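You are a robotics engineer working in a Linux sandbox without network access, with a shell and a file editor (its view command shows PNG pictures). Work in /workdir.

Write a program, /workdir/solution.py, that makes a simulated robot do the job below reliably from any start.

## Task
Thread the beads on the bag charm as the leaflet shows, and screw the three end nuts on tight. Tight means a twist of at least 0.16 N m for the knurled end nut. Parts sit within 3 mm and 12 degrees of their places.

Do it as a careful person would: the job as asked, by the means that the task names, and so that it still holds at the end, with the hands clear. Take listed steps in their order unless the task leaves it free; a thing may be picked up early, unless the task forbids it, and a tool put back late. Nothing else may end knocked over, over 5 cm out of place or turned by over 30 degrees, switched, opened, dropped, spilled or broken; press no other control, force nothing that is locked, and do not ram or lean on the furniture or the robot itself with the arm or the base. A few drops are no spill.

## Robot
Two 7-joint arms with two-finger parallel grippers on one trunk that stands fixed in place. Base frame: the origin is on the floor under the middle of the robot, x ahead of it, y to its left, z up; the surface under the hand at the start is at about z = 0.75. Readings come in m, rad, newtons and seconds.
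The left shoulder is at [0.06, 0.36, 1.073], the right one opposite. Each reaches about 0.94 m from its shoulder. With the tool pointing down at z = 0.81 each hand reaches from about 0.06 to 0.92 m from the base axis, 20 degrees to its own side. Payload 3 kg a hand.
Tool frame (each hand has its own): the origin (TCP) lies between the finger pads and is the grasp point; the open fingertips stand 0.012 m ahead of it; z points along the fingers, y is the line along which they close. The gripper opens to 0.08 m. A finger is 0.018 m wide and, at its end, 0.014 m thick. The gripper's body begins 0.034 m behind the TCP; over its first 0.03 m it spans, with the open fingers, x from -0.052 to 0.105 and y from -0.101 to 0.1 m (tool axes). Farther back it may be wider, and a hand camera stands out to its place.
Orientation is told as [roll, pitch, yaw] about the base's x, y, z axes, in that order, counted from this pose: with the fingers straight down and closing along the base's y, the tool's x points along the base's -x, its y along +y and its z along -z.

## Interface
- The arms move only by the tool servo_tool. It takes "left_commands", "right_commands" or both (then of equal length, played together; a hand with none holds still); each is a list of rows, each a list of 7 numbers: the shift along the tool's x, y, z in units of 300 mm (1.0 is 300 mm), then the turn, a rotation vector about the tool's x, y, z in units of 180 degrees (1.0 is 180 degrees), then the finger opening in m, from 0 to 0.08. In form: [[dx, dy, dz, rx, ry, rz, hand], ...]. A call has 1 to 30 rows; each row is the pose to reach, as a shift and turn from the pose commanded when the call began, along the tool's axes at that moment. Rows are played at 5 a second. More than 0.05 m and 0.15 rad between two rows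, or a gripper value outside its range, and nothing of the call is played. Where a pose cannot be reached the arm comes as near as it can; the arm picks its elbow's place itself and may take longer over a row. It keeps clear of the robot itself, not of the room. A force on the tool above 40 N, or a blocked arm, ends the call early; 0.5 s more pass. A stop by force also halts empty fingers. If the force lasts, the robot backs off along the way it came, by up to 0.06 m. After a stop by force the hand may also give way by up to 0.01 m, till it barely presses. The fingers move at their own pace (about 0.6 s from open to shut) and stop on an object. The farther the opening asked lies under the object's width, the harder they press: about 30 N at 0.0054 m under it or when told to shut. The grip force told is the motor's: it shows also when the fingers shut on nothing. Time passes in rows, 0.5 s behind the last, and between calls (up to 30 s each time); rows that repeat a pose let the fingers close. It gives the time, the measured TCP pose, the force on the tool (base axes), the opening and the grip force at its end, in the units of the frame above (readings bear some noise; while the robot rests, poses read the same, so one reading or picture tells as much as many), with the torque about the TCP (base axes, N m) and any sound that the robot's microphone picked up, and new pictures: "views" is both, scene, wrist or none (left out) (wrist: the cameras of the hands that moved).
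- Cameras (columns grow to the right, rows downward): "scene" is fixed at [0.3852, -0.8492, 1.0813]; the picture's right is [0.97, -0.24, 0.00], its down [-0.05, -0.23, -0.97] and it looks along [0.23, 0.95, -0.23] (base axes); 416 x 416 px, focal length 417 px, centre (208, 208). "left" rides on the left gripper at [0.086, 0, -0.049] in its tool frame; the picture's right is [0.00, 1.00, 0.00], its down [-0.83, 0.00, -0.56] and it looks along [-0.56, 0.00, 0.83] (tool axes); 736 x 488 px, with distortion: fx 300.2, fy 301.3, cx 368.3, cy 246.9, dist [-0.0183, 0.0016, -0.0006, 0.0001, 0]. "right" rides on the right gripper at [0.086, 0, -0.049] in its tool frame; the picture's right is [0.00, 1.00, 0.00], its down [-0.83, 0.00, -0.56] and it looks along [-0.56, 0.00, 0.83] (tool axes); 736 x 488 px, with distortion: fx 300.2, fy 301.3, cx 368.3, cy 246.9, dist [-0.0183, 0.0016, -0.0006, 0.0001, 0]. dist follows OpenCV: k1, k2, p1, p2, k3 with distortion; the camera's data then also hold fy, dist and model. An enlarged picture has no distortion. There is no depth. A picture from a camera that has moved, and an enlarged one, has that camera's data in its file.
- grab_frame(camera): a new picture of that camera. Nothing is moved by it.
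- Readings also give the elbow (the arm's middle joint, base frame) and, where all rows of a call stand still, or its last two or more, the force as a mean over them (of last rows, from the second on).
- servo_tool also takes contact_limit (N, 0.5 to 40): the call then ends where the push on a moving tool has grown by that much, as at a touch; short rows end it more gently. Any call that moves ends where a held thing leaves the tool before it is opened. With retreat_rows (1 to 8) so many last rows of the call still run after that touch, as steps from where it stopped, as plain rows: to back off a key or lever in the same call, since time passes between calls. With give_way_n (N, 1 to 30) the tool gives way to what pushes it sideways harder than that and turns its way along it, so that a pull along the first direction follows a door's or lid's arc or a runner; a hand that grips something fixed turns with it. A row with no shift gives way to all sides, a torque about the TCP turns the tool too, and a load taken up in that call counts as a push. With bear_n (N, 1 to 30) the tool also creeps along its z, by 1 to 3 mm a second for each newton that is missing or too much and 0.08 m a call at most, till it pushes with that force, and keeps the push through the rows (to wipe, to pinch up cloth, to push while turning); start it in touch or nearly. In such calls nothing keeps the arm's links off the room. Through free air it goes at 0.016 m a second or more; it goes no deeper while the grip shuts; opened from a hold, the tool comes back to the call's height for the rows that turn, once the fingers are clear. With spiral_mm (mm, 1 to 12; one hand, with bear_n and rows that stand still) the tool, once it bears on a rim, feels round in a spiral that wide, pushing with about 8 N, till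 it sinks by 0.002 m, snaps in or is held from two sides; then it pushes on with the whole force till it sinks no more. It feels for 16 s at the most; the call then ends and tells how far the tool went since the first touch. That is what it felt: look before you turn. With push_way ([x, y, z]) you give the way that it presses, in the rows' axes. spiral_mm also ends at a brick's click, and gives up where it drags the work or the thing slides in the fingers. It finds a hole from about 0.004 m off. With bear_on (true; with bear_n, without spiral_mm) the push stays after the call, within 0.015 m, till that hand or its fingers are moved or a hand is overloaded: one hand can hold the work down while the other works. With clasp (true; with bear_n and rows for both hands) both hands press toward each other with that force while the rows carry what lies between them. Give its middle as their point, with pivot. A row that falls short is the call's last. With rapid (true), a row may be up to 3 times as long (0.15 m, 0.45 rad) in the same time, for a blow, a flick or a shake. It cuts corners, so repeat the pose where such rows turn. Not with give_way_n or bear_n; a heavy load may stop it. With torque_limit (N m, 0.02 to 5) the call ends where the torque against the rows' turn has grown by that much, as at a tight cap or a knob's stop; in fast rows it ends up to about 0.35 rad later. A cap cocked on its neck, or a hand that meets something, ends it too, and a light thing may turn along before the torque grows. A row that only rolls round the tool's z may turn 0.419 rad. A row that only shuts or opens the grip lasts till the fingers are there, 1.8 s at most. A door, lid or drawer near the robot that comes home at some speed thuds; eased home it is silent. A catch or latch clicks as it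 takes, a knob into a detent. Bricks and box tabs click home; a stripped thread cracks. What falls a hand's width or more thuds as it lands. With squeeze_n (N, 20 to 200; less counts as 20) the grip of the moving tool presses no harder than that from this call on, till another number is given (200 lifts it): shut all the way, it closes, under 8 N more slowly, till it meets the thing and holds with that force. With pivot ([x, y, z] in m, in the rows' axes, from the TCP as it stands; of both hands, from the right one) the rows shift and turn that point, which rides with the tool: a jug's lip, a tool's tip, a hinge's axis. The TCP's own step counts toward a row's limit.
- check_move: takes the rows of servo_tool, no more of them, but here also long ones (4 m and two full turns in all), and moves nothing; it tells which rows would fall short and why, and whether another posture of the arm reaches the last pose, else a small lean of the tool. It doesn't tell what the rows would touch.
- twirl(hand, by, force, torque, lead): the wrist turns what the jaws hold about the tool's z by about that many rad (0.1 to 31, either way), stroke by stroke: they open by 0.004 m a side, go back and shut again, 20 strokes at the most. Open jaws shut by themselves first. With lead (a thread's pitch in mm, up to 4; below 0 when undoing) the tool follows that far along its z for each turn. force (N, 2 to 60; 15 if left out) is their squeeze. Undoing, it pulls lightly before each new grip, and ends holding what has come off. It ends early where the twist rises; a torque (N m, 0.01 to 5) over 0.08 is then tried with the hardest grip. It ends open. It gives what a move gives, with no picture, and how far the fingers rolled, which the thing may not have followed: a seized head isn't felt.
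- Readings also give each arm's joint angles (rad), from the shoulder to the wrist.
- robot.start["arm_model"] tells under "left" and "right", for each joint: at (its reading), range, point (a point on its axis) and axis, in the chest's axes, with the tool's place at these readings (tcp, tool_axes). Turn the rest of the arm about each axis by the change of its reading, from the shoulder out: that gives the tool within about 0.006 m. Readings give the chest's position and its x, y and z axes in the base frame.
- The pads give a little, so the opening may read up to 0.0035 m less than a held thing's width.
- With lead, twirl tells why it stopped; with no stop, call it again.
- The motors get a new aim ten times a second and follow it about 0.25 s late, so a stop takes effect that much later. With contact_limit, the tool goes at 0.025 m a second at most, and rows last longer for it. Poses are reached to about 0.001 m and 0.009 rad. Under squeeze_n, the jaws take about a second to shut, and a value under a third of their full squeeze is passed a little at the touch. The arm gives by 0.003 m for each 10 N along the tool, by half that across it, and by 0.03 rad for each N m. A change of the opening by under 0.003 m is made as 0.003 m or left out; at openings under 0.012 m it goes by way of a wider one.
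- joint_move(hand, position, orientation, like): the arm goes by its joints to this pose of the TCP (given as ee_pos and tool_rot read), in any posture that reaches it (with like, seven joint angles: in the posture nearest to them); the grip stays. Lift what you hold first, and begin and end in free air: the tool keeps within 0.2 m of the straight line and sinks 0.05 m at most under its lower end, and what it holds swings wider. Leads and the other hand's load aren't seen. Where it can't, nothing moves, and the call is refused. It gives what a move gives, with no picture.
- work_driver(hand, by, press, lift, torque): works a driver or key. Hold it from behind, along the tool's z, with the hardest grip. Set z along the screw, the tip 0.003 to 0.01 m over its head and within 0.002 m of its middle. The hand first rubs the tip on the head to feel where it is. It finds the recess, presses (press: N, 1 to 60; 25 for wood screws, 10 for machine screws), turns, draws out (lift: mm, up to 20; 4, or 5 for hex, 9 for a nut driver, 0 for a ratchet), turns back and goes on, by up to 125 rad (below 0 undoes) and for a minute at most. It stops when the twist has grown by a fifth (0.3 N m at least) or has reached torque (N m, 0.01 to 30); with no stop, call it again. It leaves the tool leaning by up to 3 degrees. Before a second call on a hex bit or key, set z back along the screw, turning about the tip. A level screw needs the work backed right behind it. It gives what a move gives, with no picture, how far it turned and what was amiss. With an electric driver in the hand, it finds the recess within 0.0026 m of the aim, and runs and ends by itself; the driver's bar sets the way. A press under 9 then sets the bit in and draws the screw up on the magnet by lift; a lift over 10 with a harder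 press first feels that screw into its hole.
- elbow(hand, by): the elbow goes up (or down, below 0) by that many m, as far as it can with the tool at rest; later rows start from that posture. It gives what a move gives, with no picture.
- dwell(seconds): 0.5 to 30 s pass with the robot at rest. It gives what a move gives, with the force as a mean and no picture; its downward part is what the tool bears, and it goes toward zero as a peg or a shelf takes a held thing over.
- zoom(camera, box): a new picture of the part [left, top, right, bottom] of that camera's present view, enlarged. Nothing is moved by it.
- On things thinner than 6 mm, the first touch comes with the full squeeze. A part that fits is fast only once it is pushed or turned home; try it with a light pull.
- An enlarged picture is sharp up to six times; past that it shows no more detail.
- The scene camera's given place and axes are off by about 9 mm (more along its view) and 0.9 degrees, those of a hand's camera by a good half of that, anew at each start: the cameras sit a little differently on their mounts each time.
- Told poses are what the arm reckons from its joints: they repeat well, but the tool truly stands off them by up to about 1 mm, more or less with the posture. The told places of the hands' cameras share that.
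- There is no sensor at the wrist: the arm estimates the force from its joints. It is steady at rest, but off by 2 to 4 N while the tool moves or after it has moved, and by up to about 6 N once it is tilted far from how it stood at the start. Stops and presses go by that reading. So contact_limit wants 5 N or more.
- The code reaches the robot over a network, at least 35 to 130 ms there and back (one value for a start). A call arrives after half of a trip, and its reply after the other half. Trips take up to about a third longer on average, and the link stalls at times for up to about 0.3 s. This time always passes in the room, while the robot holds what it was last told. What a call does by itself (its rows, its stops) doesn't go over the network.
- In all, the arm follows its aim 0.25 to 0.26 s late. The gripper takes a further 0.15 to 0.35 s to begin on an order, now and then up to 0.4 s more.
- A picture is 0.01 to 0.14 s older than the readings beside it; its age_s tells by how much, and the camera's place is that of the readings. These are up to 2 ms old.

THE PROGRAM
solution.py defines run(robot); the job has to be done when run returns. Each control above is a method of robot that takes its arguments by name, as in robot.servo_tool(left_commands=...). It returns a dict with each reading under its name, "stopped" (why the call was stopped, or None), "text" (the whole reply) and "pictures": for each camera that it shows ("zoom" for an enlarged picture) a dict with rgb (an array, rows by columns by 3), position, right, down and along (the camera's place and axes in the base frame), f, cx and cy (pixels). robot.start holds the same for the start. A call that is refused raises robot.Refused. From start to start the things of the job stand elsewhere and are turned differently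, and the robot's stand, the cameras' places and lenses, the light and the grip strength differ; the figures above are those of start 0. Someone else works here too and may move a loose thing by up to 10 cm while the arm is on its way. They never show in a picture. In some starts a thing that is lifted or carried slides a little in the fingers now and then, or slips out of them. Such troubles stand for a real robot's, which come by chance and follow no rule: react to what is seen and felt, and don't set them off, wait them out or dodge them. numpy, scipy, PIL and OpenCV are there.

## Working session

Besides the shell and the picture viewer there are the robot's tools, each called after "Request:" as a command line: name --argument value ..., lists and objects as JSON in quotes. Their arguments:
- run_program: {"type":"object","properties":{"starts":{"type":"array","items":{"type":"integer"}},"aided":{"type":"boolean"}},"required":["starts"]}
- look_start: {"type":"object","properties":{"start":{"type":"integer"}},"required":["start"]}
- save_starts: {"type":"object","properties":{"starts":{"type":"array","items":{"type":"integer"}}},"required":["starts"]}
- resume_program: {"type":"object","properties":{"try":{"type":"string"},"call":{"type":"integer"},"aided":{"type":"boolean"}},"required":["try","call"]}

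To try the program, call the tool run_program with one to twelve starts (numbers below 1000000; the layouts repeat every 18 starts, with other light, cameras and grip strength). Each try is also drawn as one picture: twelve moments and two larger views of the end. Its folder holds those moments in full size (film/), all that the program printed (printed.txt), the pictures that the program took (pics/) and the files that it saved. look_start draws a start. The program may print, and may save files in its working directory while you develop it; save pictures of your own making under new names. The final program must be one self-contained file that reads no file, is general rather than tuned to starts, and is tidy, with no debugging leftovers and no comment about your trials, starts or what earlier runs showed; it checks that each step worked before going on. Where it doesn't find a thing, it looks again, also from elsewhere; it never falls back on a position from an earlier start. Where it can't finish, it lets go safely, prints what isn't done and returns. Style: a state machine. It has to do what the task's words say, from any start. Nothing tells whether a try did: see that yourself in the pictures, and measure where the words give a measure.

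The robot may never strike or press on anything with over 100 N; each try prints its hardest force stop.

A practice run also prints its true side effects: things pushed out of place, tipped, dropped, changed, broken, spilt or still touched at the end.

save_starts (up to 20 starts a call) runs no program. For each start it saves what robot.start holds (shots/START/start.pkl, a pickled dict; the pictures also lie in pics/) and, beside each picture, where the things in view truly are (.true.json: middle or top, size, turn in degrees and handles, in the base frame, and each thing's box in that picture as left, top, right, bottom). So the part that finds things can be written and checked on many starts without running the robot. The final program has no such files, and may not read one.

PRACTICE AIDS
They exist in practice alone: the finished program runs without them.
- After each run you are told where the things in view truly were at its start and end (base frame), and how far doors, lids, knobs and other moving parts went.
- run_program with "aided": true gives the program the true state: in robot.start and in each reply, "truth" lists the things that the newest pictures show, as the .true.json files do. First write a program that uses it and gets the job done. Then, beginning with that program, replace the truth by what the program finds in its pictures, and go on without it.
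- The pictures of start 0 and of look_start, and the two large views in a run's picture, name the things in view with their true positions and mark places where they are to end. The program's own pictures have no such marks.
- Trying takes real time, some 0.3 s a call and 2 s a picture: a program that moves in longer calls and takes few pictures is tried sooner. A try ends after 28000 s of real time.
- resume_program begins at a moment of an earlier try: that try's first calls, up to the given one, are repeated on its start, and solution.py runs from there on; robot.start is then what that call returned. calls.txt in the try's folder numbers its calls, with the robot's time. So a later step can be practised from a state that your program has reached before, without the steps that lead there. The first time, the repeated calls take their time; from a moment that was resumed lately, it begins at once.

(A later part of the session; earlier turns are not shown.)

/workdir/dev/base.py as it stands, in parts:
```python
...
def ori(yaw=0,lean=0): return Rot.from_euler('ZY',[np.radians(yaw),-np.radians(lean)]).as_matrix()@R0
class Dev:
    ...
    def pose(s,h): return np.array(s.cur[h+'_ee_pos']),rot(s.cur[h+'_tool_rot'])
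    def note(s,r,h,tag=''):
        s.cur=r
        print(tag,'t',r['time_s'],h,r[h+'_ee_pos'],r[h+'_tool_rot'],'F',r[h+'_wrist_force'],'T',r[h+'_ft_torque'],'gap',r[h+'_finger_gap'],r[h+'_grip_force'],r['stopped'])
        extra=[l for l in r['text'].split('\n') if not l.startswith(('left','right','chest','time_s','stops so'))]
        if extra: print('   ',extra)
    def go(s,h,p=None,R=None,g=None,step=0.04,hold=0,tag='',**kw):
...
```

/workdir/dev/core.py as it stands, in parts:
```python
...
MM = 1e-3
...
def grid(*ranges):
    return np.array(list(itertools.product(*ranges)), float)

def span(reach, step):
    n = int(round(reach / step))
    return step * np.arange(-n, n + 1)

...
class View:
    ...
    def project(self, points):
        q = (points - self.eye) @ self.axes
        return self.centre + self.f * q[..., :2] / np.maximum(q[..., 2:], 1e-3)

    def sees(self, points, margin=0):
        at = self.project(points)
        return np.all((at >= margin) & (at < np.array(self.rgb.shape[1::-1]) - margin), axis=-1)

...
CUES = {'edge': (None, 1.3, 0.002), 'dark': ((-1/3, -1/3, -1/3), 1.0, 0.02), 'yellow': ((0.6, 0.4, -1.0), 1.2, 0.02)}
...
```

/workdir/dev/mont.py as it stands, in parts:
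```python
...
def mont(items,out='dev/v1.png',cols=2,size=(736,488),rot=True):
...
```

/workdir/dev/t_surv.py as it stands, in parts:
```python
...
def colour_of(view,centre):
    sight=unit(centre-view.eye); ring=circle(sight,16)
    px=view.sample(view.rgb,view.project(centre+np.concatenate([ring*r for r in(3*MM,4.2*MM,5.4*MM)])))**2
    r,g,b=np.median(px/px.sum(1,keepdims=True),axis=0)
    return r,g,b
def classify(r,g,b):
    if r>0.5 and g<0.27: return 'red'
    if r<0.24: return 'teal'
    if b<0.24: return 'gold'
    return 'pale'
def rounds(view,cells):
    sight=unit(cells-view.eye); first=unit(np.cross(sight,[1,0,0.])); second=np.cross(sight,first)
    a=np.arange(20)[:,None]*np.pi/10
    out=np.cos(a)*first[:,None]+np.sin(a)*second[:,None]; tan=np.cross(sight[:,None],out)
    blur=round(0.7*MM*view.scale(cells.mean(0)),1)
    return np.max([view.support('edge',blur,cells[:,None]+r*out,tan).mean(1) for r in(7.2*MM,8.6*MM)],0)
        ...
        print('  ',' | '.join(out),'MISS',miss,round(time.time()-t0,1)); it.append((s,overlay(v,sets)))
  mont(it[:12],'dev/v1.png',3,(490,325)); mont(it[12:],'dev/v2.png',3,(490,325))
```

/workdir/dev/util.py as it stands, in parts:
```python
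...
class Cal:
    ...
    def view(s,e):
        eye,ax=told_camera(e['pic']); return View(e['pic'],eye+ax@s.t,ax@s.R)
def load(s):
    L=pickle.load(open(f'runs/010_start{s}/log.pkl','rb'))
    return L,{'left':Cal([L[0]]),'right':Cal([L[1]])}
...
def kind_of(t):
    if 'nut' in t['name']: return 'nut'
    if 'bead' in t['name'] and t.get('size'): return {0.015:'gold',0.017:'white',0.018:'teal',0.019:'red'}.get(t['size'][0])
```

```bash
cd /workdir; cat > dev/t_surv2.py <<'E'
from t_surv import *
import core
core.CUES['edge']=(None,1.3,float(sys.argv[1]))
it=[]
for s in (0,6,7,10,14,17):
    L,C=load(s); vs=[C[L[i]['cam']].view(L[i]) for i in (4,5,7,9)]
    TR={tuple(t['centre']):t for i in range(2,10) for t in (L[i]['truth'] or [])}.values()
    x=np.array([t['centre'] for t in TR if 'board' in t['name']][0])
    for v in vs:
        g=grid(span(0.2,2*MM),span(0.38,2*MM),[0]); inside=(abs(g[:,0])<0.13)&(abs(g[:,1])<0.28)
        cells=g+[x[0],x[1],0.757]+inside[:,None]*[0,0,0.012]
        ok=v.sees(cells,18)&~((abs(g[:,0]-0.01)<0.032)&(abs(g[:,1])<0.065))
        cells=cells[ok]; sc=rounds(v,cells)
        while sc.max()>0.4:
            i=sc.argmax(); c=cells[i]; col=colour_of(v,c); k=classify(*col)
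            tr=[t for t in TR if kind_of(t) and np.linalg.norm(t['centre']-c)<0.018]
            tag=(kind_of(tr[0])+str(tr[0]['tilt'] or '')) if tr else 'NONE'
            if k=='pale' or tag=='NONE' or sc[i]<0.6 or not tag.startswith(k):
                im=cv2.getRectSubPix((v.rgb**2*255).astype(np.uint8),(56,56),tuple(map(float,v.project(c))))
                it.append((tag,'%s %.2f\n%d %s'%(tag,sc[i],s,k),im))
            sc[np.linalg.norm((cells-c)[:,:2],axis=1)<0.016]=0
it.sort(key=lambda a:a[0]); print(len(it))
mont([a[1:] for a in it][:168],'dev/v1.png',14,(106,106),rot=False)
E
python3 dev/t_surv2.py 0.008
```

```text
127
```

View /workdir/dev/v1.png

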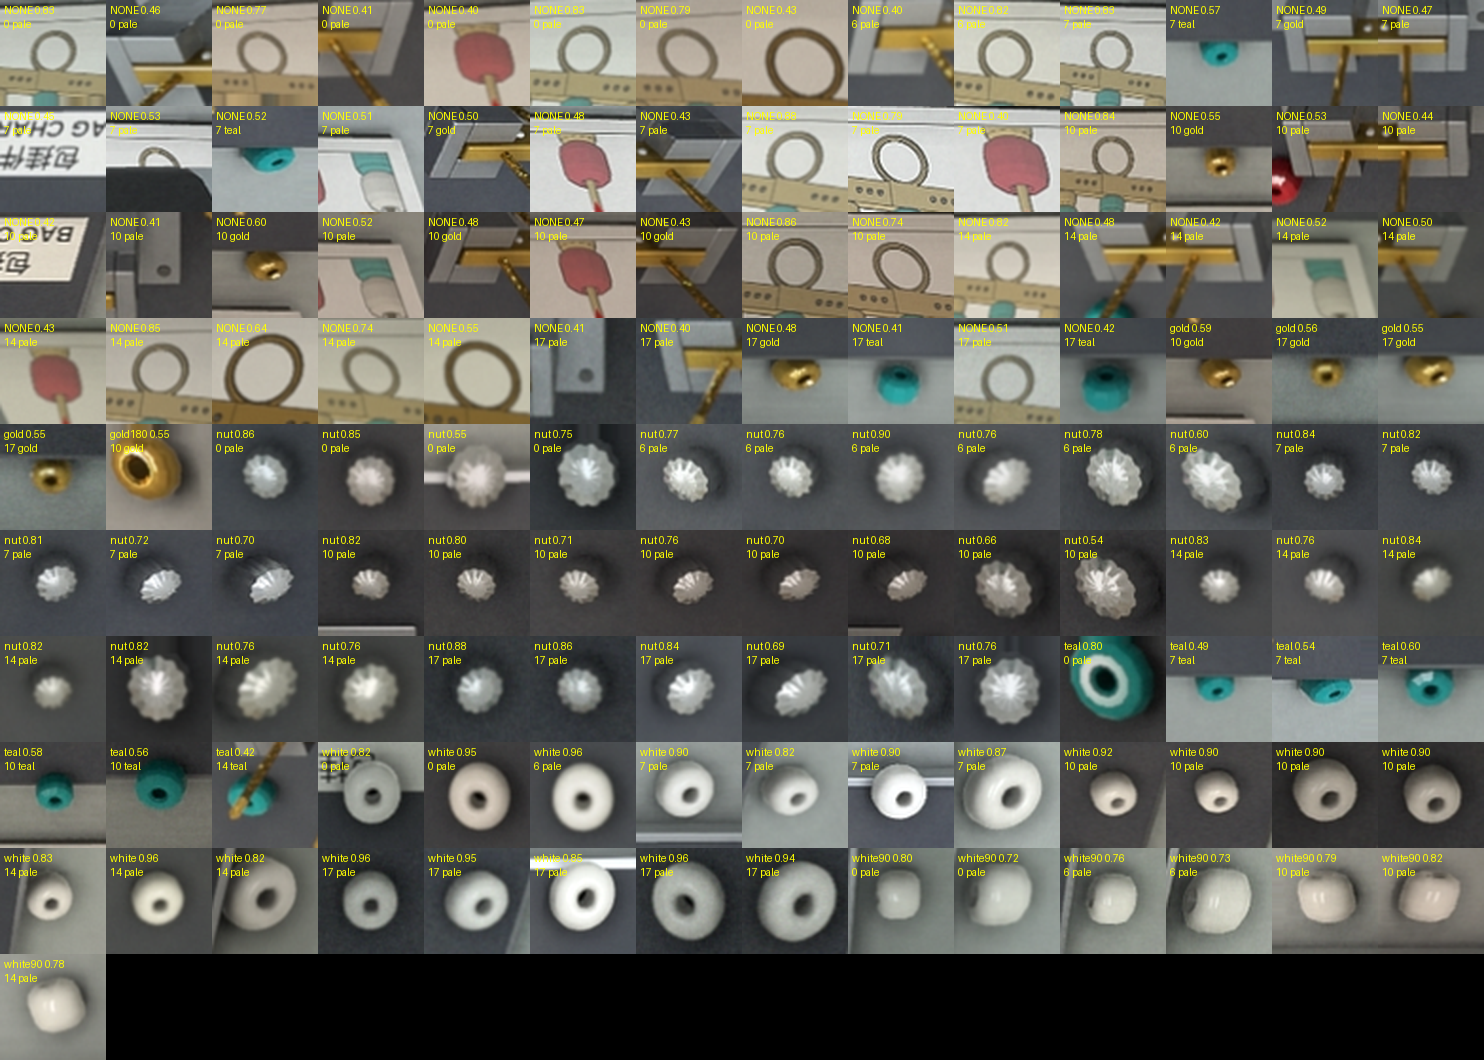

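```bash
cd /workdir; for r in 006 007 008 009; do echo == $r; tail -n 8 runs/${r}_start12/calls.txt | cut -c1-200; done; tail -n 30 runs/009_start12/printed.txt | cut -c1-260
```

```text
== 006
51 111.9 s twirl
52 111.9 s zoom
53 171.7 s twirl
54 171.8 s zoom
55 216.7 s twirl
56 216.8 s zoom
57 217.8 s servo_tool
58 217.8 s zoom
== 007
48 49.5 s servo_tool
49 52.4 s servo_tool
50 52.5 s zoom
51 111.9 s twirl
52 111.9 s zoom
53 171.7 s twirl
54 171.8 s zoom
55 179.9 s twirl
== 008
75 397.8 s twirl
76 397.9 s zoom
77 413.8 s twirl
78 413.9 s zoom
79 436.6 s twirl
80 436.7 s zoom
81 460.3 s twirl
82 460.4 s zoom
== 009
65 146.7 s twirl
66 146.7 s zoom
67 169.4 s twirl
68 169.5 s zoom
69 184.5 s twirl
70 184.6 s zoom
71 206.5 s twirl
72 206.6 s zoom
     q [1.44, 1.508, -1.541, 1.494, 1.508, 1.543, 2.075]
    [([0.659, 0.001, 0.872], -10.0, [0.865, 0.88]), ([0.66, 0.001, 0.817], -90.0, [0.766, 0.869])] 50
roll -5.00 t 67.9 right [0.6601, -0.0004, 0.8792] [0.0, 0.0, 2.88] F [-0.1, -1.9, -0.3] T [0.08, 0.21, 0.02] gap 0.0186 0.0 None
     q [1.405, 1.283, -1.323, 1.496, 1.257, 1.354, -2.901]
["right joints allow a turn about the tool's z of: [4.887, -0.698]"]
roll 5.00 t 71.1 right [0.6597, 0.0004, 0.8797] [-0.004, -0.003, 0.974] F [-0.6, -0.4, 0.6] T [-0.03, 0.01, -0.01] gap 0.0143 16.7 stopped in row 8 (right hand): the torque grew by the amount asked; the commanded pose is now the measured one
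    ['stopped in row 8 (right hand): the torque grew by the amount asked; the commanded pose is now the measured one']
     q [1.426, 1.356, -1.398, 1.497, 1.344, 1.412, -1.011]
    [([0.659, -0.001, 0.873], -118.0, [0.865, 0.88]), ([0.66, 0.0, 0.818], -90.0, [0.766, 0.87])] 71
twirl 2 0.16 t 78.7 right [0.6599, -0.0001, 0.8798] [0.005, -0.004, -1.028] F [-0.5, 0.2, 0.3] T [-0.23, 0.02, -0.01] gap 0.024 0.1 None
    ['fingers rolled: 2.007', 'strokes: 2']
    [([0.66, 0.0, 0.872], 128.0, [0.865, 0.879]), ([0.66, 0.0, 0.817], -90.0, [0.766, 0.869])] 104
twirl 2 0.2 t 101.4 right [0.6593, 0.0004, 0.8795] [0.009, 0.002, -0.914] F [0.2, -0.1, 0.8] T [-0.14, 0.22, 0.07] gap 0.0234 0.1 None
    ['fingers rolled: 2.007', 'strokes: 3']
    [([0.66, 0.0, 0.872], 13.0, [0.865, 0.879]), ([0.66, 0.0, 0.817], -90.0, [0.766, 0.869])] 177
twirl 2 0.25 t 123.9 right [0.6603, -0.0006, 0.8794] [0.007, -0.007, -0.798] F [-0.5, -0.4, 1.1] T [0.04, 0.15, -0.04] gap 0.0228 0.1 None
    ['fingers rolled: 2.007', 'strokes: 3']
    [([0.66, 0.0, 0.871], -102.0, [0.864, 0.879]), ([0.66, 0.0, 0.817], -90.0, [0.766, 0.869])] 231
twirl 2 0.3 t 146.7 right [0.66, -0.0007, 0.8793] [0.009, -0.005, -0.686] F [-1.4, -0.7, -0.1] T [0.1, 0.01, -0.05] gap 0.023 0.1 None
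    ['fingers rolled: 2.007', 'strokes: 3']
    [([0.66, 0.0, 0.871], 146.0, [0.864, 0.878]), ([0.66, 0.0, 0.817], -90.0, [0.766, 0.869])] 277
twirl 2 0.4 t 169.4 right [0.6603, -0.0001, 0.8788] [0.011, -0.008, -0.571] F [0.0, -1.3, -0.6] T [0.1, 0.1, -0.02] gap 0.0234 0.1 None
    ['fingers rolled: 2.007', 'strokes: 3']
    [([0.66, 0.001, 0.871], 32.0, [0.864, 0.878]), ([0.66, 0.001, 0.817], -90.0, [0.766, 0.869])] 336
twirl 2 0.5 t 184.5 right [0.6599, -0.0004, 0.8789] [0.008, 0.007, -1.52] F [-0.6, -0.1, 0.9] T [-0.07, 0.02, 0.03] gap 0.022 0.1 None
    ['fingers rolled: 2.007', 'strokes: 2']
    [([0.66, 0.0, 0.871], -82.0, [0.864, 0.878]), ([0.66, 0.0, 0.817], -90.0, [0.766, 0.869])] 378
twirl 2 0.7 t 206.5 right [0.6605, -0.0011, 0.8783] [0.007, 0.002, -1.419] F [-0.5, -1.0, 0.4] T [0.1, 0.11, -0.01] gap 0.0234 0.1 None
    ['fingers rolled: 2.007', 'strokes: 2']
    [([0.66, 0.001, 0.871], 164.0, [0.863, 0.878]), ([0.66, 0.001, 0.817], -90.0, [0.766, 0.869])] 437
```

```bash
cd /workdir; grep -v "^     q" runs/008_start12/printed.txt | tail -n 42 | cut -c1-220; echo; tail -n 12 runs/007_start12/printed.txt | cut -c1-220;  tail -n 22 runs/006_start12/printed.txt | cut -c1-220; ls runs/008_start12
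```

```text
204.74828124046326
    [([0.66, 0.001, 0.869], 31.0, [0.862, 0.876]), ([0.66, 0.001, 0.817], -90.0, [0.766, 0.869])]
twirl 3 0.16 t 250.8 right [0.661, -0.0, 0.8785] [-0.007, 0.009, -1.316] F [-0.2, -0.2, 1.0] T [-0.02, 0.16, 0.08] gap 0.0227 0.1 None
    ['fingers rolled: 3.002', 'strokes: 2']
245.872412443161
    [([0.66, 0.0, 0.869], 31.0, [0.862, 0.876]), ([0.66, 0.0, 0.817], -90.0, [0.766, 0.869])]
twirl 3 0.2 t 276.1 right [0.6607, -0.0002, 0.8788] [-0.002, 0.012, -1.178] F [-0.1, -0.5, 1.1] T [-0.03, 0.12, -0.02] gap 0.0232 0.2 None
    ['fingers rolled: 3.002', 'strokes: 3']
320.745352268219
    [([0.66, 0.0, 0.869], 31.0, [0.862, 0.876]), ([0.66, 0.0, 0.817], -90.0, [0.766, 0.869])]
twirl 3 0.2 t 300.4 right [0.6599, -0.0002, 0.879] [0.007, 0.011, -1.037] F [-0.5, -1.8, 0.5] T [0.18, 0.14, 0.06] gap 0.0233 0.0 None
    ['fingers rolled: 3.002', 'strokes: 3']
386.87120485305786
    [([0.66, 0.0, 0.869], 30.0, [0.862, 0.876]), ([0.66, 0.0, 0.817], -90.0, [0.766, 0.869])]
twirl 3 0.25 t 324.7 right [0.6596, 0.0, 0.8791] [0.01, 0.01, -0.897] F [0.3, -0.1, -0.4] T [-0.07, 0.08, -0.02] gap 0.0242 0.1 None
    ['fingers rolled: 3.002', 'strokes: 3']
446.26105546951294
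    [([0.66, 0.0, 0.869], 30.0, [0.862, 0.876]), ([0.66, 0.0, 0.817], -90.0, [0.766, 0.869])]
twirl 3 0.3 t 349.2 right [0.6606, -0.0007, 0.8797] [0.011, 0.011, -0.75] F [-0.5, -0.3, 0.1] T [0.0, 0.13, -0.02] gap 0.0235 0.0 None
    ['fingers rolled: 3.002', 'strokes: 3']
509.5064845085144
    [([0.66, 0.0, 0.869], 30.0, [0.862, 0.876]), ([0.66, 0.0, 0.817], -90.0, [0.766, 0.869])]
twirl 3 0.35 t 373.7 right [0.6617, 0.0003, 0.8803] [0.009, 0.012, -0.612] F [-1.4, -0.4, 0.2] T [-0.15, 0.06, -0.03] gap 0.0224 0.0 None
    ['fingers rolled: 3.002', 'strokes: 3']
580.1121189594269
    [([0.66, 0.001, 0.869], 30.0, [0.862, 0.876]), ([0.66, 0.001, 0.817], -90.0, [0.766, 0.869])]
twirl 3 0.4 t 397.8 right [0.6614, -0.0009, 0.8799] [0.01, 0.007, -0.473] F [-0.1, -1.2, 0.1] T [0.02, 0.17, -0.04] gap 0.0229 0.0 None
    ['fingers rolled: 3.002', 'strokes: 3']
647.8622071743011
    [([0.66, 0.0, 0.869], 29.0, [0.862, 0.876]), ([0.66, 0.0, 0.817], -90.0, [0.766, 0.869])]
twirl 3 0.5 t 413.8 right [0.6606, 0.0001, 0.8807] [0.006, 0.016, -1.384] F [-0.7, -0.5, 0.2] T [-0.14, 0.14, 0.01] gap 0.0235 0.0 None
    ['fingers rolled: 3.002', 'strokes: 2']
697.4331142902374
    [([0.66, 0.0, 0.869], 29.0, [0.862, 0.876]), ([0.66, 0.0, 0.817], -90.0, [0.766, 0.869])]
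twirl 3 0.6 t 436.6 right [0.6597, 0.0004, 0.8816] [0.009, 0.016, -1.246] F [-0.6, -1.1, 0.4] T [0.04, -0.02, 0.08] gap 0.0227 0.1 None
    ['fingers rolled: 3.002', 'strokes: 3']
759.6163859367371
    [([0.66, 0.0, 0.869], 29.0, [0.862, 0.876]), ([0.66, 0.0, 0.817], -90.0, [0.766, 0.869])]
twirl 3 0.8 t 460.3 right [0.6592, 0.0005, 0.8817] [0.01, 0.016, -1.11] F [-0.6, -1.5, 0.3] T [-0.03, 0.06, 0.14] gap 0.0229 0.0 None
    ['fingers rolled: 3.002', 'strokes: 3']
817.699057340622
    [([0.66, 0.0, 0.869], 29.0, [0.862, 0.876]), ([0.66, 0.0, 0.817], -90.0, [0.766, 0.869])]

  File "<frozen runpy>", line 88, in _run_code
  File "solution.py", line 56, in run
    d.snap(h,'twirled',at=d.pose(h)[0]-[0,0,0.012],half=75); tr(d.log[-1])
    ~~~~~~^^^^^^^^^^^^^^^^^^^^^^^^^^^^^^^^^^^^^^^^^^^^^^^^^
  File "solution.py", line 34, in snap
    c=s.camera(cam); q=c[1].T@(np.array(at)-c[0]); u=c[3]+c[2]*q[0]/q[2]; v=c[4]+c[2]*q[1]/q[2]
  File "solution.py", line 44, in camera
    st=s.r.start; p=st['pictures'][cam]; Rc=np.array([p['right'],p['down'],p['along']]).T
                    ~~~~~~~~~~~~~~^^^^^
KeyError: 'right'
      err [-0.3 -0.  -0.4] [-4.  0.  0.]
probe [-0.002, 0] t 47.6 right [0.6583, -0.0, 0.881] [-0.004, 0.0, 0.0] F [0.3, -0.9, 1.0] T [-0.06, 0.06, 0.01] gap 0.0135 22.3 stopped in row 11 (right hand): the force on the tool changed by as much as was asked; the 
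    ["stopped in row 11 (right hand): the force on the tool changed by as much as was asked; the commanded pose now lies on the row's line, as far along as the tool got"]
      err [ 0.3 -0.   6. ] [-4.  0.  0.]
up t 48.8 right [0.6578, -0.0002, 0.8873] [0.007, 0.002, 0.0] F [0.0, -0.9, -1.6] T [-0.04, 0.03, 0.01] gap 0.0135 23.2 None
      err [-0.5 -0.2 -0.7] [ 7.  2. -0.]
above t 49.5 right [0.6594, 0.0005, 0.8871] [0.004, 0.001, 0.0] F [-0.5, -0.8, -0.6] T [-0.04, 0.2, -0.06] gap 0.0135 22.7 None
      err [-0.6  0.5  0.1] [ 4.  1. -0.]
probe [0, 0] t 52.4 right [0.6602, 0.0002, 0.8808] [0.004, 0.0, 0.0] F [1.1, -0.5, 0.1] T [-0.06, 0.14, 0.08] gap 0.0135 22.6 stopped in row 11 (right hand): the force on the tool changed by as much as was asked; the com
    ["stopped in row 11 (right hand): the force on the tool changed by as much as was asked; the commanded pose now lies on the row's line, as far along as the tool got"]
      err [0.2 0.2 5.8] [4. 0. 0.]
twirl t 111.9 right [0.6601, -0.0006, 0.8791] [0.009, 0.004, 0.704] F [-0.9, -0.7, -1.1] T [-0.04, 0.09, -0.03] gap 0.0226 0.0 None
    ['fingers rolled: 14.992', 'strokes: 7']
[{'name': 'knurled end nut', 'centre': [0.66, 0.0, 0.871], 'size': [0.015, 0.015, 0.014], 'yaw': -117.0, 'tilt': 0, 'foot_top_z': [0.864, 0.879]}]
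twirl t 171.7 right [0.6607, -0.0013, 0.8791] [0.002, 0.009, 1.398] F [-0.4, -0.2, 0.9] T [-0.09, 0.02, 0.02] gap 0.0226 0.1 None
    ['fingers rolled: 14.992', 'strokes: 7']
[{'name': 'knurled end nut', 'centre': [0.66, 0.0, 0.87], 'size': [0.015, 0.015, 0.014], 'yaw': 103.0, 'tilt': 0, 'foot_top_z': [0.863, 0.877]}]
twirl t 216.7 right [0.6618, -0.0005, 0.88] [-0.002, 0.002, 0.768] F [-0.3, -1.0, 0.4] T [-0.01, 0.09, 0.01] gap 0.0232 0.1 the twist at the wrist rose to the torque asked for
    ['fingers rolled: 7.645', 'strokes: 6', 'stopped: the twist at the wrist rose to the torque asked for']
[{'name': 'knurled end nut', 'centre': [0.66, 0.0, 0.869], 'size': [0.015, 0.015, 0.014], 'yaw': 25.0, 'tilt': 0, 'foot_top_z': [0.862, 0.876]}]
 t 217.8 right [0.6614, -0.0003, 0.92] [-0.002, 0.002, 0.768] F [0.7, 0.2, 0.5] T [-0.12, 0.23, 0.09] gap 0.0232 0.1 None
      err [-0.4  0.2  0. ] [0. 0. 0.]
calls.txt
film
film.png
log.pkl
pics
printed.txt
solution.py
```

```bash
cd /workdir; cp dev/base.py solution.py; cat >> solution.py <<'E'
def run(robot):
    d=Dev(robot); h='right'
    def nut():
        r=robot.zoom(camera=h,box=[293,310,443,410])
        print('   NUT',[(t['centre'],t['yaw']) for t in r['truth'] if 'nut' in t['name'] and t['centre'][2]>0.8])
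    nut()
    d.go(h,[0.66,0.0,0.8785],ori(100,0),g=0.019,hold=1); nut()
    for tq,f in ((0.2,45),(0.24,45),(0.28,45),(0.33,45),(0.4,60),(0.5,60),(0.65,60)):
        r=robot.twirl(hand=h,by=1.0,force=f,torque=tq); d.note(r,h,f'twirl {tq} {f}'); nut()
        d.cmd[h]=d.pose(h); d.go(h,[0.66,0.0,0.8785],ori(100,0),g=0.019,hold=1)
        if 'crack' in r['text']: break
E
```

```text
(no output)
```

Request:
resume_program --try "007_start12" --call 55 --aided true

```text
start 12: the program ran to its end; ended at 248 s after 24 calls; force stops 0; side effects: none; picture: runs/011_start12/film.png
truly, at the start (base frame, m): barrel bead middle [0.686, 0.104, 0.767], turned -47.0 degrees; barrel bead middle [0.654, -0.205, 0.768], turned 29.0 degrees; barrel bead middle [0.541, 0.086, 0.769], turned -98.0 degrees; barrel bead middle [0.608, -0.221, 0.768], turned 18.0 degrees; barrel bead middle [0.676, 0.151, 0.767], turned 66.0 degrees; barrel bead middle [0.757, -0.134, 0.769], turned 151.0 degrees; barrel bead middle [0.739, 0.264, 0.769], turned -27.0 degrees; barrel bead middle [0.733, -0.246, 0.767], turned 88.0 degrees; barrel bead middle [0.773, 0.216, 0.768], turned -36.0 degrees; barrel bead middle [0.537, -0.062, 0.769], turned -93.0 degrees; knurled end nut middle [0.583, 0.047, 0.769], turned 77.0 degrees; knurled end nut middle [0.58, 0.0, 0.769], turned -90.0 degrees; knurled end nut middle [0.579, -0.083, 0.769], turned 26.0 degrees; charm bar middle [0.66, 0.0, 0.817], turned -90.0 degrees; charm work board middle [0.65, 0.0, 0.779], turned -90.0 degrees; pink t-shirt middle [0.625, -0.538, 0.776], its own corners (two of the hem, then the upper outer ends) [[0.57, -0.561, 0.756], [0.596, -0.514, 0.752], [0.634, -0.571, 0.751], [0.624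, -0.392, 0.757]], the middle of its top edge [0.665, -0.5, 0.752], 20% lying open
truly, at the end (base frame, m): barrel bead middle [0.686, 0.104, 0.767], turned -47.0 degrees; barrel bead middle [0.654, -0.205, 0.768], turned 29.0 degrees; barrel bead middle [0.541, 0.086, 0.769], turned -98.0 degrees; barrel bead middle [0.608, -0.221, 0.768], turned 18.0 degrees; barrel bead middle [0.676, 0.151, 0.767], turned 66.0 degrees; barrel bead middle [0.757, -0.134, 0.769], turned 151.0 degrees; barrel bead middle [0.739, 0.264, 0.769], turned -27.0 degrees; barrel bead middle [0.733, -0.246, 0.767], turned 88.0 degrees; barrel bead middle [0.773, 0.216, 0.768], turned -36.0 degrees; barrel bead middle [0.537, -0.062, 0.769], turned -93.0 degrees; knurled end nut middle [0.583, 0.047, 0.769], turned 77.0 degrees; knurled end nut middle [0.58, 0.0, 0.769], turned -90.0 degrees; knurled end nut middle [0.66, 0.0, 0.869], turned 22.0 degrees; charm bar middle [0.66, 0.0, 0.817], turned -90.0 degrees; charm work board middle [0.65, 0.0, 0.779], turned -90.0 degrees; bag charm leaflet middle [0.931, -0.022, 0.883], turned -89.0 degrees
, 'strokes: 1']
   NUT [([0.66, 0.0, 0.869], -69.0)]
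 t 193.9 right [0.6593, -0.0002, 0.8791] [-0.003, 0.0, 1.747] F [-0.8, -1.1, 0.3] T [0.04, 0.09, 0.14] gap 0.0194 0.1 None
      err [-0.7 -0.2  0.6] [ 1. -3.  2.]
twirl 0.24 45 t 200.3 right [0.6596, -0.0004, 0.879] [0.0, -0.002, 0.744] F [0.6, -0.7, 0.1] T [-0.09, 0.13, -0.06] gap 0.0234 0.1 None
    ['fingers rolled: 0.995', 'strokes: 1']
   NUT [([0.66, 0.0, 0.869], -117.0)]
 t 203.0 right [0.6598, 0.0002, 0.8786] [0.002, 0.0, 1.747] F [-0.5, -1.8, 0.5] T [0.12, 0.02, -0.04] gap 0.0194 0.1 None
      err [-0.2  0.2  0.1] [-0.  2.  2.]
twirl 0.28 45 t 209.3 right [0.6598, -0.0, 0.8785] [0.005, -0.002, 0.745] F [0.1, 0.6, 0.6] T [-0.15, 0.04, -0.01] gap 0.023 0.0 None
    ['fingers rolled: 0.995', 'strokes: 1']
   NUT [([0.66, 0.0, 0.869], -174.0)]
 t 212.0 right [0.6598, -0.0006, 0.8781] [0.002, 0.002, 1.747] F [0.7, 0.0, 0.3] T [-0.08, 0.04, 0.0] gap 0.019 0.0 None
      err [-0.2 -0.6 -0.4] [-2.  2.  2.]
twirl 0.33 45 t 218.4 right [0.6597, -0.0004, 0.8782] [-0.001, 0.003, 0.744] F [-0.7, -0.4, 1.0] T [0.03, 0.05, 0.0] gap 0.0241 0.1 None
    ['fingers rolled: 0.995', 'strokes: 1']
   NUT [([0.66, 0.0, 0.869], 128.0)]
 t 221.1 right [0.6601, -0.0003, 0.8786] [0.002, 0.004, 1.749] F [-0.5, -1.4, 0.3] T [0.17, 0.03, -0.02] gap 0.0191 0.0 None
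      err [ 0.1 -0.3  0.1] [-4.  1.  4.]
twirl 0.4 60 t 227.4 right [0.6609, 0.0003, 0.8784] [0.0, 0.002, 0.749] F [0.2, -0.3, 0.9] T [-0.17, 0.16, -0.06] gap 0.0224 0.1 None
    ['fingers rolled: 0.995', 'strokes: 1']
   NUT [([0.66, 0.0, 0.869], 68.0)]
 t 230.1 right [0.6591, -0.0004, 0.8793] [0.0, 0.002, 1.747] F [1.0, -0.7, 0.7] T [-0.02, 0.17, 0.04] gap 0.0194 0.1 None
      err [-0.9 -0.4  0.8] [-2. -0.  2.]
twirl 0.5 60 t 236.6 right [0.6595, -0.0007, 0.8795] [-0.002, -0.005, 0.749] F [-0.3, -0.4, -0.4] T [0.01, 0.13, 0.0] gap 0.0232 0.1 None
    ['fingers rolled: 0.995', 'strokes: 1']
   NUT [([0.66, 0.0, 0.869], 24.0)]
 t 239.3 right [0.6599, 0.0003, 0.8777] [0.005, 0.005, 1.742] F [0.0, -0.9, 0.2] T [0.05, 0.16, 0.07] gap 0.0192 0.1 None
      err [-0.1  0.3 -0.8] [-6.  4. -3.]
twirl 0.65 60 t 245.6 right [0.6596, -0.0001, 0.8779] [-0.002, 0.004, 0.742] F [-1.0, -1.6, -0.1] T [0.15, 0.02, 0.02] gap 0.0234 0.1 None
    ['fingers rolled: 0.995', 'strokes: 1']
   NUT [([0.66, 0.0, 0.869], 22.0)]
 t 248.3 right [0.6602, -0.0001, 0.8782] [-0.002, 0.0, 1.744] F [0.6, -0.2, 0.0] T [-0.1, 0.27, 0.05] gap 0.0194 0.1 None
      err [ 0.2 -0.1 -0.3] [ 0. -2. -1.]
```

```bash
cd /workdir; sed -n 70,76p runs/011_start12/calls.txt; cp dev/base.py solution.py; cat >> solution.py <<'E'
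def run(robot):
    d=Dev(robot); h='right'; f=open('t.txt','w')
    def nut():
        r=robot.zoom(camera=h,box=[293,310,443,410])
        return [t['yaw'] for t in r['truth'] if 'nut' in t['name'] and t['centre'][2]>0.8]
    def step(a,g,tag,n=2,**kw):
        rows=[[0,0,0,0,0,a/np.pi,g]]*(1+n)
        r=robot.servo_tool(right_commands=rows,**kw)
        print(tag,'yaw %.1f'%np.degrees(r['right_tool_rot'][2]),'Tz',r['right_ft_torque'],'F',r['right_wrist_force'],'gap',r['right_finger_gap'],r['right_grip_force'],nut(),r['stopped'] or '', 'CRACK' if 'crack' in r['text'] else '',file=f,flush=True)
        return r
    step(0,0.019,'open')
    r=step(0,0,'shut',5,squeeze_n=200)
    print(r['text'],file=f)
    for i in range(3): step(0.12,0,'turn')
    for i in range(22): step(0.035,0,'turn')
    step(0,0.019,'open',5)
    step(0.035,0.019,'free');step(0.035,0.019,'free');step(-0.035,0.019,'free');step(-0.035,0.019,'free')
E
```

```text
70 221.1 s servo_tool
71 227.4 s twirl
72 227.5 s zoom
73 230.1 s servo_tool
74 236.6 s twirl
75 236.7 s zoom
76 239.3 s servo_tool
```

Request:
resume_program --try "011_start12" --call 73 --aided true

```text
start 12: the program ran to its end; ended at 273 s after 64 calls; force stops 0; side effects: none; picture: runs/012_start12/film.png
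truly, at the start (base frame, m): barrel bead middle [0.686, 0.104, 0.767], turned -47.0 degrees; barrel bead middle [0.654, -0.205, 0.768], turned 29.0 degrees; barrel bead middle [0.541, 0.086, 0.769], turned -98.0 degrees; barrel bead middle [0.608, -0.221, 0.768], turned 18.0 degrees; barrel bead middle [0.676, 0.151, 0.767], turned 66.0 degrees; barrel bead middle [0.757, -0.134, 0.769], turned 151.0 degrees; barrel bead middle [0.739, 0.264, 0.769], turned -27.0 degrees; barrel bead middle [0.733, -0.246, 0.767], turned 88.0 degrees; barrel bead middle [0.773, 0.216, 0.768], turned -36.0 degrees; barrel bead middle [0.537, -0.062, 0.769], turned -93.0 degrees; knurled end nut middle [0.583, 0.047, 0.769], turned 77.0 degrees; knurled end nut middle [0.58, 0.0, 0.769], turned -90.0 degrees; knurled end nut middle [0.579, -0.083, 0.769], turned 26.0 degrees; charm bar middle [0.66, 0.0, 0.817], turned -90.0 degrees; charm work board middle [0.65, 0.0, 0.779], turned -90.0 degrees; pink t-shirt middle [0.625, -0.538, 0.776], its own corners (two of the hem, then the upper outer ends) [[0.57, -0.561, 0.756], [0.596, -0.514, 0.752], [0.634, -0.571, 0.751], [0.624, -0.392, 0.757]], the middle of its top edge [0.665, -0.5, 0.752], 20% lying open
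truly, at the end (base frame, m): barrel bead middle [0.686, 0.104, 0.767], turned -47.0 degrees; barrel bead middle [0.654, -0.205, 0.768], turned 29.0 degrees; barrel bead middle [0.541, 0.086, 0.769], turned -98.0 degrees; barrel bead middle [0.608, -0.221, 0.768], turned 18.0 degrees; barrel bead middle [0.676, 0.151, 0.767], turned 66.0 degrees; barrel bead middle [0.757, -0.134, 0.769], turned 151.0 degrees; barrel bead middle [0.739, 0.264, 0.769], turned -27.0 degrees; barrel bead middle [0.733, -0.246, 0.767], turned 88.0 degrees; barrel bead middle [0.773, 0.216, 0.768], turned -36.0 degrees; barrel bead middle [0.537, -0.062, 0.769], turned -93.0 degrees; knurled end nut middle [0.583, 0.047, 0.769], turned 77.0 degrees; knurled end nut middle [0.58, 0.0, 0.769], turned -90.0 degrees; knurled end nut middle [0.66, 0.0, 0.869], turned 22.0 degrees; charm bar middle [0.66, 0.0, 0.817], turned -90.0 degrees; charm work board middle [0.65, 0.0, 0.779], turned -90.0 degrees; bag charm leaflet middle [0.931, -0.022, 0.883], turned -89.0 degrees
```

```bash
cd /workdir; cat runs/012_start12/t.txt | cut -c1-200
```

```text
open yaw 100.1 Tz [-0.01, 0.17, 0.04] F [1.0, -0.7, 0.6] gap 0.0194 0.0 [68.0]  
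shut yaw 100.0 Tz [0.02, 0.11, 0.03] F [1.6, -0.9, 1.1] gap 0.0135 31.1 [69.0]  
time_s: 233.6
left_ee_pos: [0.4498, 0.3992, 1.0499]
left_tool_rot: [0.002, 0.002, -0.002]
left_wrist_force: [-1.4, -0.2, -1.0]
left_mean force: [-1.44, -0.17, -0.97]
left_ft_torque: [-0.25, -0.06, -0.05]
left_finger_gap: 0.08
left_grip_force: 0.1
left_joint angles: [-0.01, -0.454, -0.087, 2.59, -0.047, 1.007, -0.065]
left_elbow: [-0.0049, 0.3671, 1.3931]
right_ee_pos: [0.6594, -0.0003, 0.8791]
right_tool_rot: [-0.002, 0.002, 1.745]
right_wrist_force: [1.6, -0.9, 1.1]
right_mean force: [1.36, -0.93, 0.85]
right_ft_torque: [0.02, 0.11, 0.03]
right_finger_gap: 0.0135
right_grip_force: 31.1
right_joint angles: [0.234, 0.717, 0.374, 1.576, -0.312, 0.908, -1.03]
right_elbow: [0.311, -0.269, 1.2611]
right joints allow a turn about the tool's z of: [3.665, -2.967]
chest position: [0.0001, -0.0, 1.0731]
chest axes: [[1.0, 0.0, 0.0], [0.0, 1.0, 0.0], [0.0, 0.0, 1.0]]
turn yaw 93.1 Tz [-0.01, 0.16, -0.07] F [0.3, 0.0, -0.2] gap 0.0135 31.0 [62.0]  
turn yaw 86.2 Tz [-0.02, 0.0, 0.12] F [-0.1, -0.7, 0.1] gap 0.0132 31.0 [59.0]  
turn yaw 79.4 Tz [0.07, 0.11, 0.01] F [1.2, -1.6, 0.5] gap 0.0132 31.5 [53.0]  
turn yaw 77.5 Tz [0.02, 0.0, -0.04] F [0.5, -1.3, 0.3] gap 0.0132 31.9 [52.0]  
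turn yaw 75.2 Tz [-0.02, 0.07, 0.08] F [0.6, -0.5, 0.6] gap 0.0132 31.3 [50.0]  
turn yaw 73.2 Tz [0.02, 0.11, 0.1] F [0.7, -0.7, 0.5] gap 0.0132 30.9 [48.0]  
turn yaw 71.4 Tz [-0.02, 0.08, 0.04] F [0.5, -1.2, 0.7] gap 0.0132 31.1 [46.0]  
turn yaw 69.5 Tz [-0.08, 0.07, 0.1] F [-0.2, -0.8, 0.9] gap 0.0131 31.2 [45.0]  
turn yaw 67.2 Tz [-0.11, 0.13, 0.14] F [0.1, 0.2, 0.6] gap 0.0131 30.8 [43.0]  
turn yaw 65.3 Tz [-0.06, 0.22, 0.02] F [-0.1, 0.3, 0.1] gap 0.0131 31.0 [42.0]  
turn yaw 63.2 Tz [-0.05, 0.1, -0.01] F [-0.1, -0.4, 0.2] gap 0.0131 30.7 [40.0]  
turn yaw 61.3 Tz [-0.07, 0.13, 0.1] F [-0.2, 0.0, 0.2] gap 0.0131 31.2 [39.0]  
turn yaw 59.2 Tz [-0.11, 0.16, 0.09] F [-0.1, -0.6, 1.4] gap 0.0131 31.9 [37.0]  
turn yaw 57.4 Tz [-0.04, 0.09, 0.17] F [-0.4, -0.9, 0.9] gap 0.0131 31.2 [36.0]  
turn yaw 55.6 Tz [-0.01, 0.07, 0.05] F [-0.9, -1.0, 0.7] gap 0.0131 30.7 [34.0]  
turn yaw 53.6 Tz [0.07, 0.09, 0.06] F [-0.2, -1.3, 0.4] gap 0.0131 30.6 [33.0]  
turn yaw 51.4 Tz [-0.01, 0.17, 0.15] F [0.4, -1.1, 0.2] gap 0.0131 31.5 [31.0]  
turn yaw 49.4 Tz [0.01, 0.2, 0.18] F [0.5, -0.9, -0.6] gap 0.0132 30.9 [30.0]  
turn yaw 47.5 Tz [0.08, 0.15, 0.14] F [0.0, -0.7, -0.1] gap 0.0132 31.3 [28.0]  
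turn yaw 45.3 Tz [0.01, 0.15, 0.12] F [0.2, -0.6, 0.4] gap 0.0132 30.6 [26.0]  
turn yaw 43.4 Tz [-0.16, 0.12, 0.12] F [0.0, -0.6, 0.6] gap 0.0132 30.8 [24.0]  
turn yaw 41.4 Tz [-0.15, 0.21, 0.06] F [0.1, -0.6, 0.9] gap 0.0132 30.5 [22.0]  
turn yaw 39.4 Tz [-0.05, 0.23, 0.18] F [0.2, -0.5, 1.0] gap 0.0132 31.4 [22.0]  
turn yaw 37.3 Tz [0.02, 0.01, 0.21] F [-0.9, -0.9, 0.5] gap 0.0133 31.0 [22.0]  
turn yaw 35.5 Tz [0.04, -0.03, 0.24] F [-0.8, -0.9, 1.0] gap 0.0135 30.6 [22.0]  
open yaw 35.0 Tz [-0.01, -0.04, 0.08] F [-0.7, -0.8, 1.3] gap 0.0185 0.1 [22.0]  
free yaw 33.2 Tz [-0.03, -0.07, 0.12] F [-0.6, -0.9, 1.9] gap 0.0185 0.1 [22.0]  
free yaw 31.0 Tz [0.0, -0.05, 0.07] F [-0.3, 0.0, 1.2] gap 0.0185 0.1 [22.0]  
free yaw 32.9 Tz [-0.1, 0.13, 0.03] F [0.1, -0.1, 0.3] gap 0.0185 0.1 [22.0]  
free yaw 34.9 Tz [-0.03, 0.21, -0.07] F [0.1, -0.5, 0.8] gap 0.0185 0.0 [22.0]  
```

```bash
cd /workdir; cp dev/base.py solution.py; cat >> solution.py <<'E'
def run(robot):
    import sys
    sys.stdout=open('log.txt','w')
    d=Dev(robot); h='right'; f=open('t.txt','w')
    def nut():
        r=robot.zoom(camera=h,box=[293,310,443,410])
        return [t['yaw'] for t in r['truth'] if 'nut' in t['name'] and t['centre'][2]>0.8]
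    for tq in (0.06,0.1,0.13,0.16,0.18,0.2,0.2,0.22,0.24,0.26,0.29,0.33):
        r=robot.twirl(hand=h,by=1.2,force=60,torque=tq); d.note(r,h)
        print(tq,nut(),[l for l in r['text'].split('\n') if not l.startswith(('left','right','chest','time_s'))],file=f,flush=True)
        d.cmd[h]=d.pose(h); d.go(h,[0.66,0.0,0.8785],ori(100,0),g=0.019,hold=1)
    sys.stdout.flush()
E
```

```text
(no output)
```

Request:
resume_program --try "011_start12" --call 73 --aided true

```text
start 12: the program ran to its end; ended at 399 s after 36 calls; force stops 0; side effects: none; picture: runs/013_start12/film.png
truly, at the start (base frame, m): barrel bead middle [0.686, 0.104, 0.767], turned -47.0 degrees; barrel bead middle [0.654, -0.205, 0.768], turned 29.0 degrees; barrel bead middle [0.541, 0.086, 0.769], turned -98.0 degrees; barrel bead middle [0.608, -0.221, 0.768], turned 18.0 degrees; barrel bead middle [0.676, 0.151, 0.767], turned 66.0 degrees; barrel bead middle [0.757, -0.134, 0.769], turned 151.0 degrees; barrel bead middle [0.739, 0.264, 0.769], turned -27.0 degrees; barrel bead middle [0.733, -0.246, 0.767], turned 88.0 degrees; barrel bead middle [0.773, 0.216, 0.768], turned -36.0 degrees; barrel bead middle [0.537, -0.062, 0.769], turned -93.0 degrees; knurled end nut middle [0.583, 0.047, 0.769], turned 77.0 degrees; knurled end nut middle [0.58, 0.0, 0.769], turned -90.0 degrees; knurled end nut middle [0.579, -0.083, 0.769], turned 26.0 degrees; charm bar middle [0.66, 0.0, 0.817], turned -90.0 degrees; charm work board middle [0.65, 0.0, 0.779], turned -90.0 degrees; pink t-shirt middle [0.625, -0.538, 0.776], its own corners (two of the hem, then the upper outer ends) [[0.57, -0.561, 0.756], [0.596, -0.514, 0.752], [0.634, -0.571, 0.751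], [0.624, -0.392, 0.757]], the middle of its top edge [0.665, -0.5, 0.752], 20% lying open
truly, at the end (base frame, m): barrel bead middle [0.686, 0.104, 0.767], turned -47.0 degrees; barrel bead middle [0.654, -0.205, 0.768], turned 29.0 degrees; barrel bead middle [0.541, 0.086, 0.769], turned -98.0 degrees; barrel bead middle [0.608, -0.221, 0.768], turned 18.0 degrees; barrel bead middle [0.676, 0.151, 0.767], turned 66.0 degrees; barrel bead middle [0.757, -0.134, 0.769], turned 151.0 degrees; barrel bead middle [0.739, 0.264, 0.769], turned -27.0 degrees; barrel bead middle [0.733, -0.246, 0.767], turned 88.0 degrees; barrel bead middle [0.773, 0.216, 0.768], turned -36.0 degrees; barrel bead middle [0.537, -0.062, 0.769], turned -93.0 degrees; knurled end nut middle [0.583, 0.047, 0.769], turned 77.0 degrees; knurled end nut middle [0.58, 0.0, 0.769], turned -90.0 degrees; knurled end nut middle [0.66, 0.0, 0.869], turned 22.0 degrees; charm bar middle [0.66, 0.0, 0.817], turned -90.0 degrees; charm work board middle [0.65, 0.0, 0.779], turned -90.0 degrees; bag charm leaflet middle [0.931, -0.022, 0.883], turned -89.0 degrees
```

```bash
cd /workdir; cat runs/013_start12/t.txt | cut -c1-200
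```

```text
0.06 [39.0] ['fingers rolled: 0.489', 'strokes: 2', 'stopped: the twist at the wrist rose to the torque asked for']
0.1 [29.0] ['fingers rolled: 0.035', 'strokes: 2', 'stopped: the twist at the wrist rose to the torque asked for']
0.13 [26.0] ['fingers rolled: 0.052', 'strokes: 2', 'stopped: the twist at the wrist rose to the torque asked for']
0.16 [22.0] ['fingers rolled: 0.035', 'strokes: 2', 'stopped: the twist at the wrist rose to the torque asked for']
0.18 [22.0] ['fingers rolled: 0.192', 'strokes: 2', 'stopped: the twist at the wrist rose to the torque asked for']
0.2 [22.0] ['fingers rolled: 0.192', 'strokes: 2', 'stopped: the twist at the wrist rose to the torque asked for']
0.2 [22.0] ['fingers rolled: 0.192', 'strokes: 2', 'stopped: the twist at the wrist rose to the torque asked for']
0.22 [22.0] ['fingers rolled: 0.209', 'strokes: 2', 'stopped: the twist at the wrist rose to the torque asked for']
0.24 [22.0] ['fingers rolled: 1.204', 'strokes: 3']
0.26 [22.0] ['fingers rolled: 1.204', 'strokes: 2']
0.29 [22.0] ['fingers rolled: 1.204', 'strokes: 2']
0.33 [22.0] ['fingers rolled: 1.204', 'strokes: 2']
```

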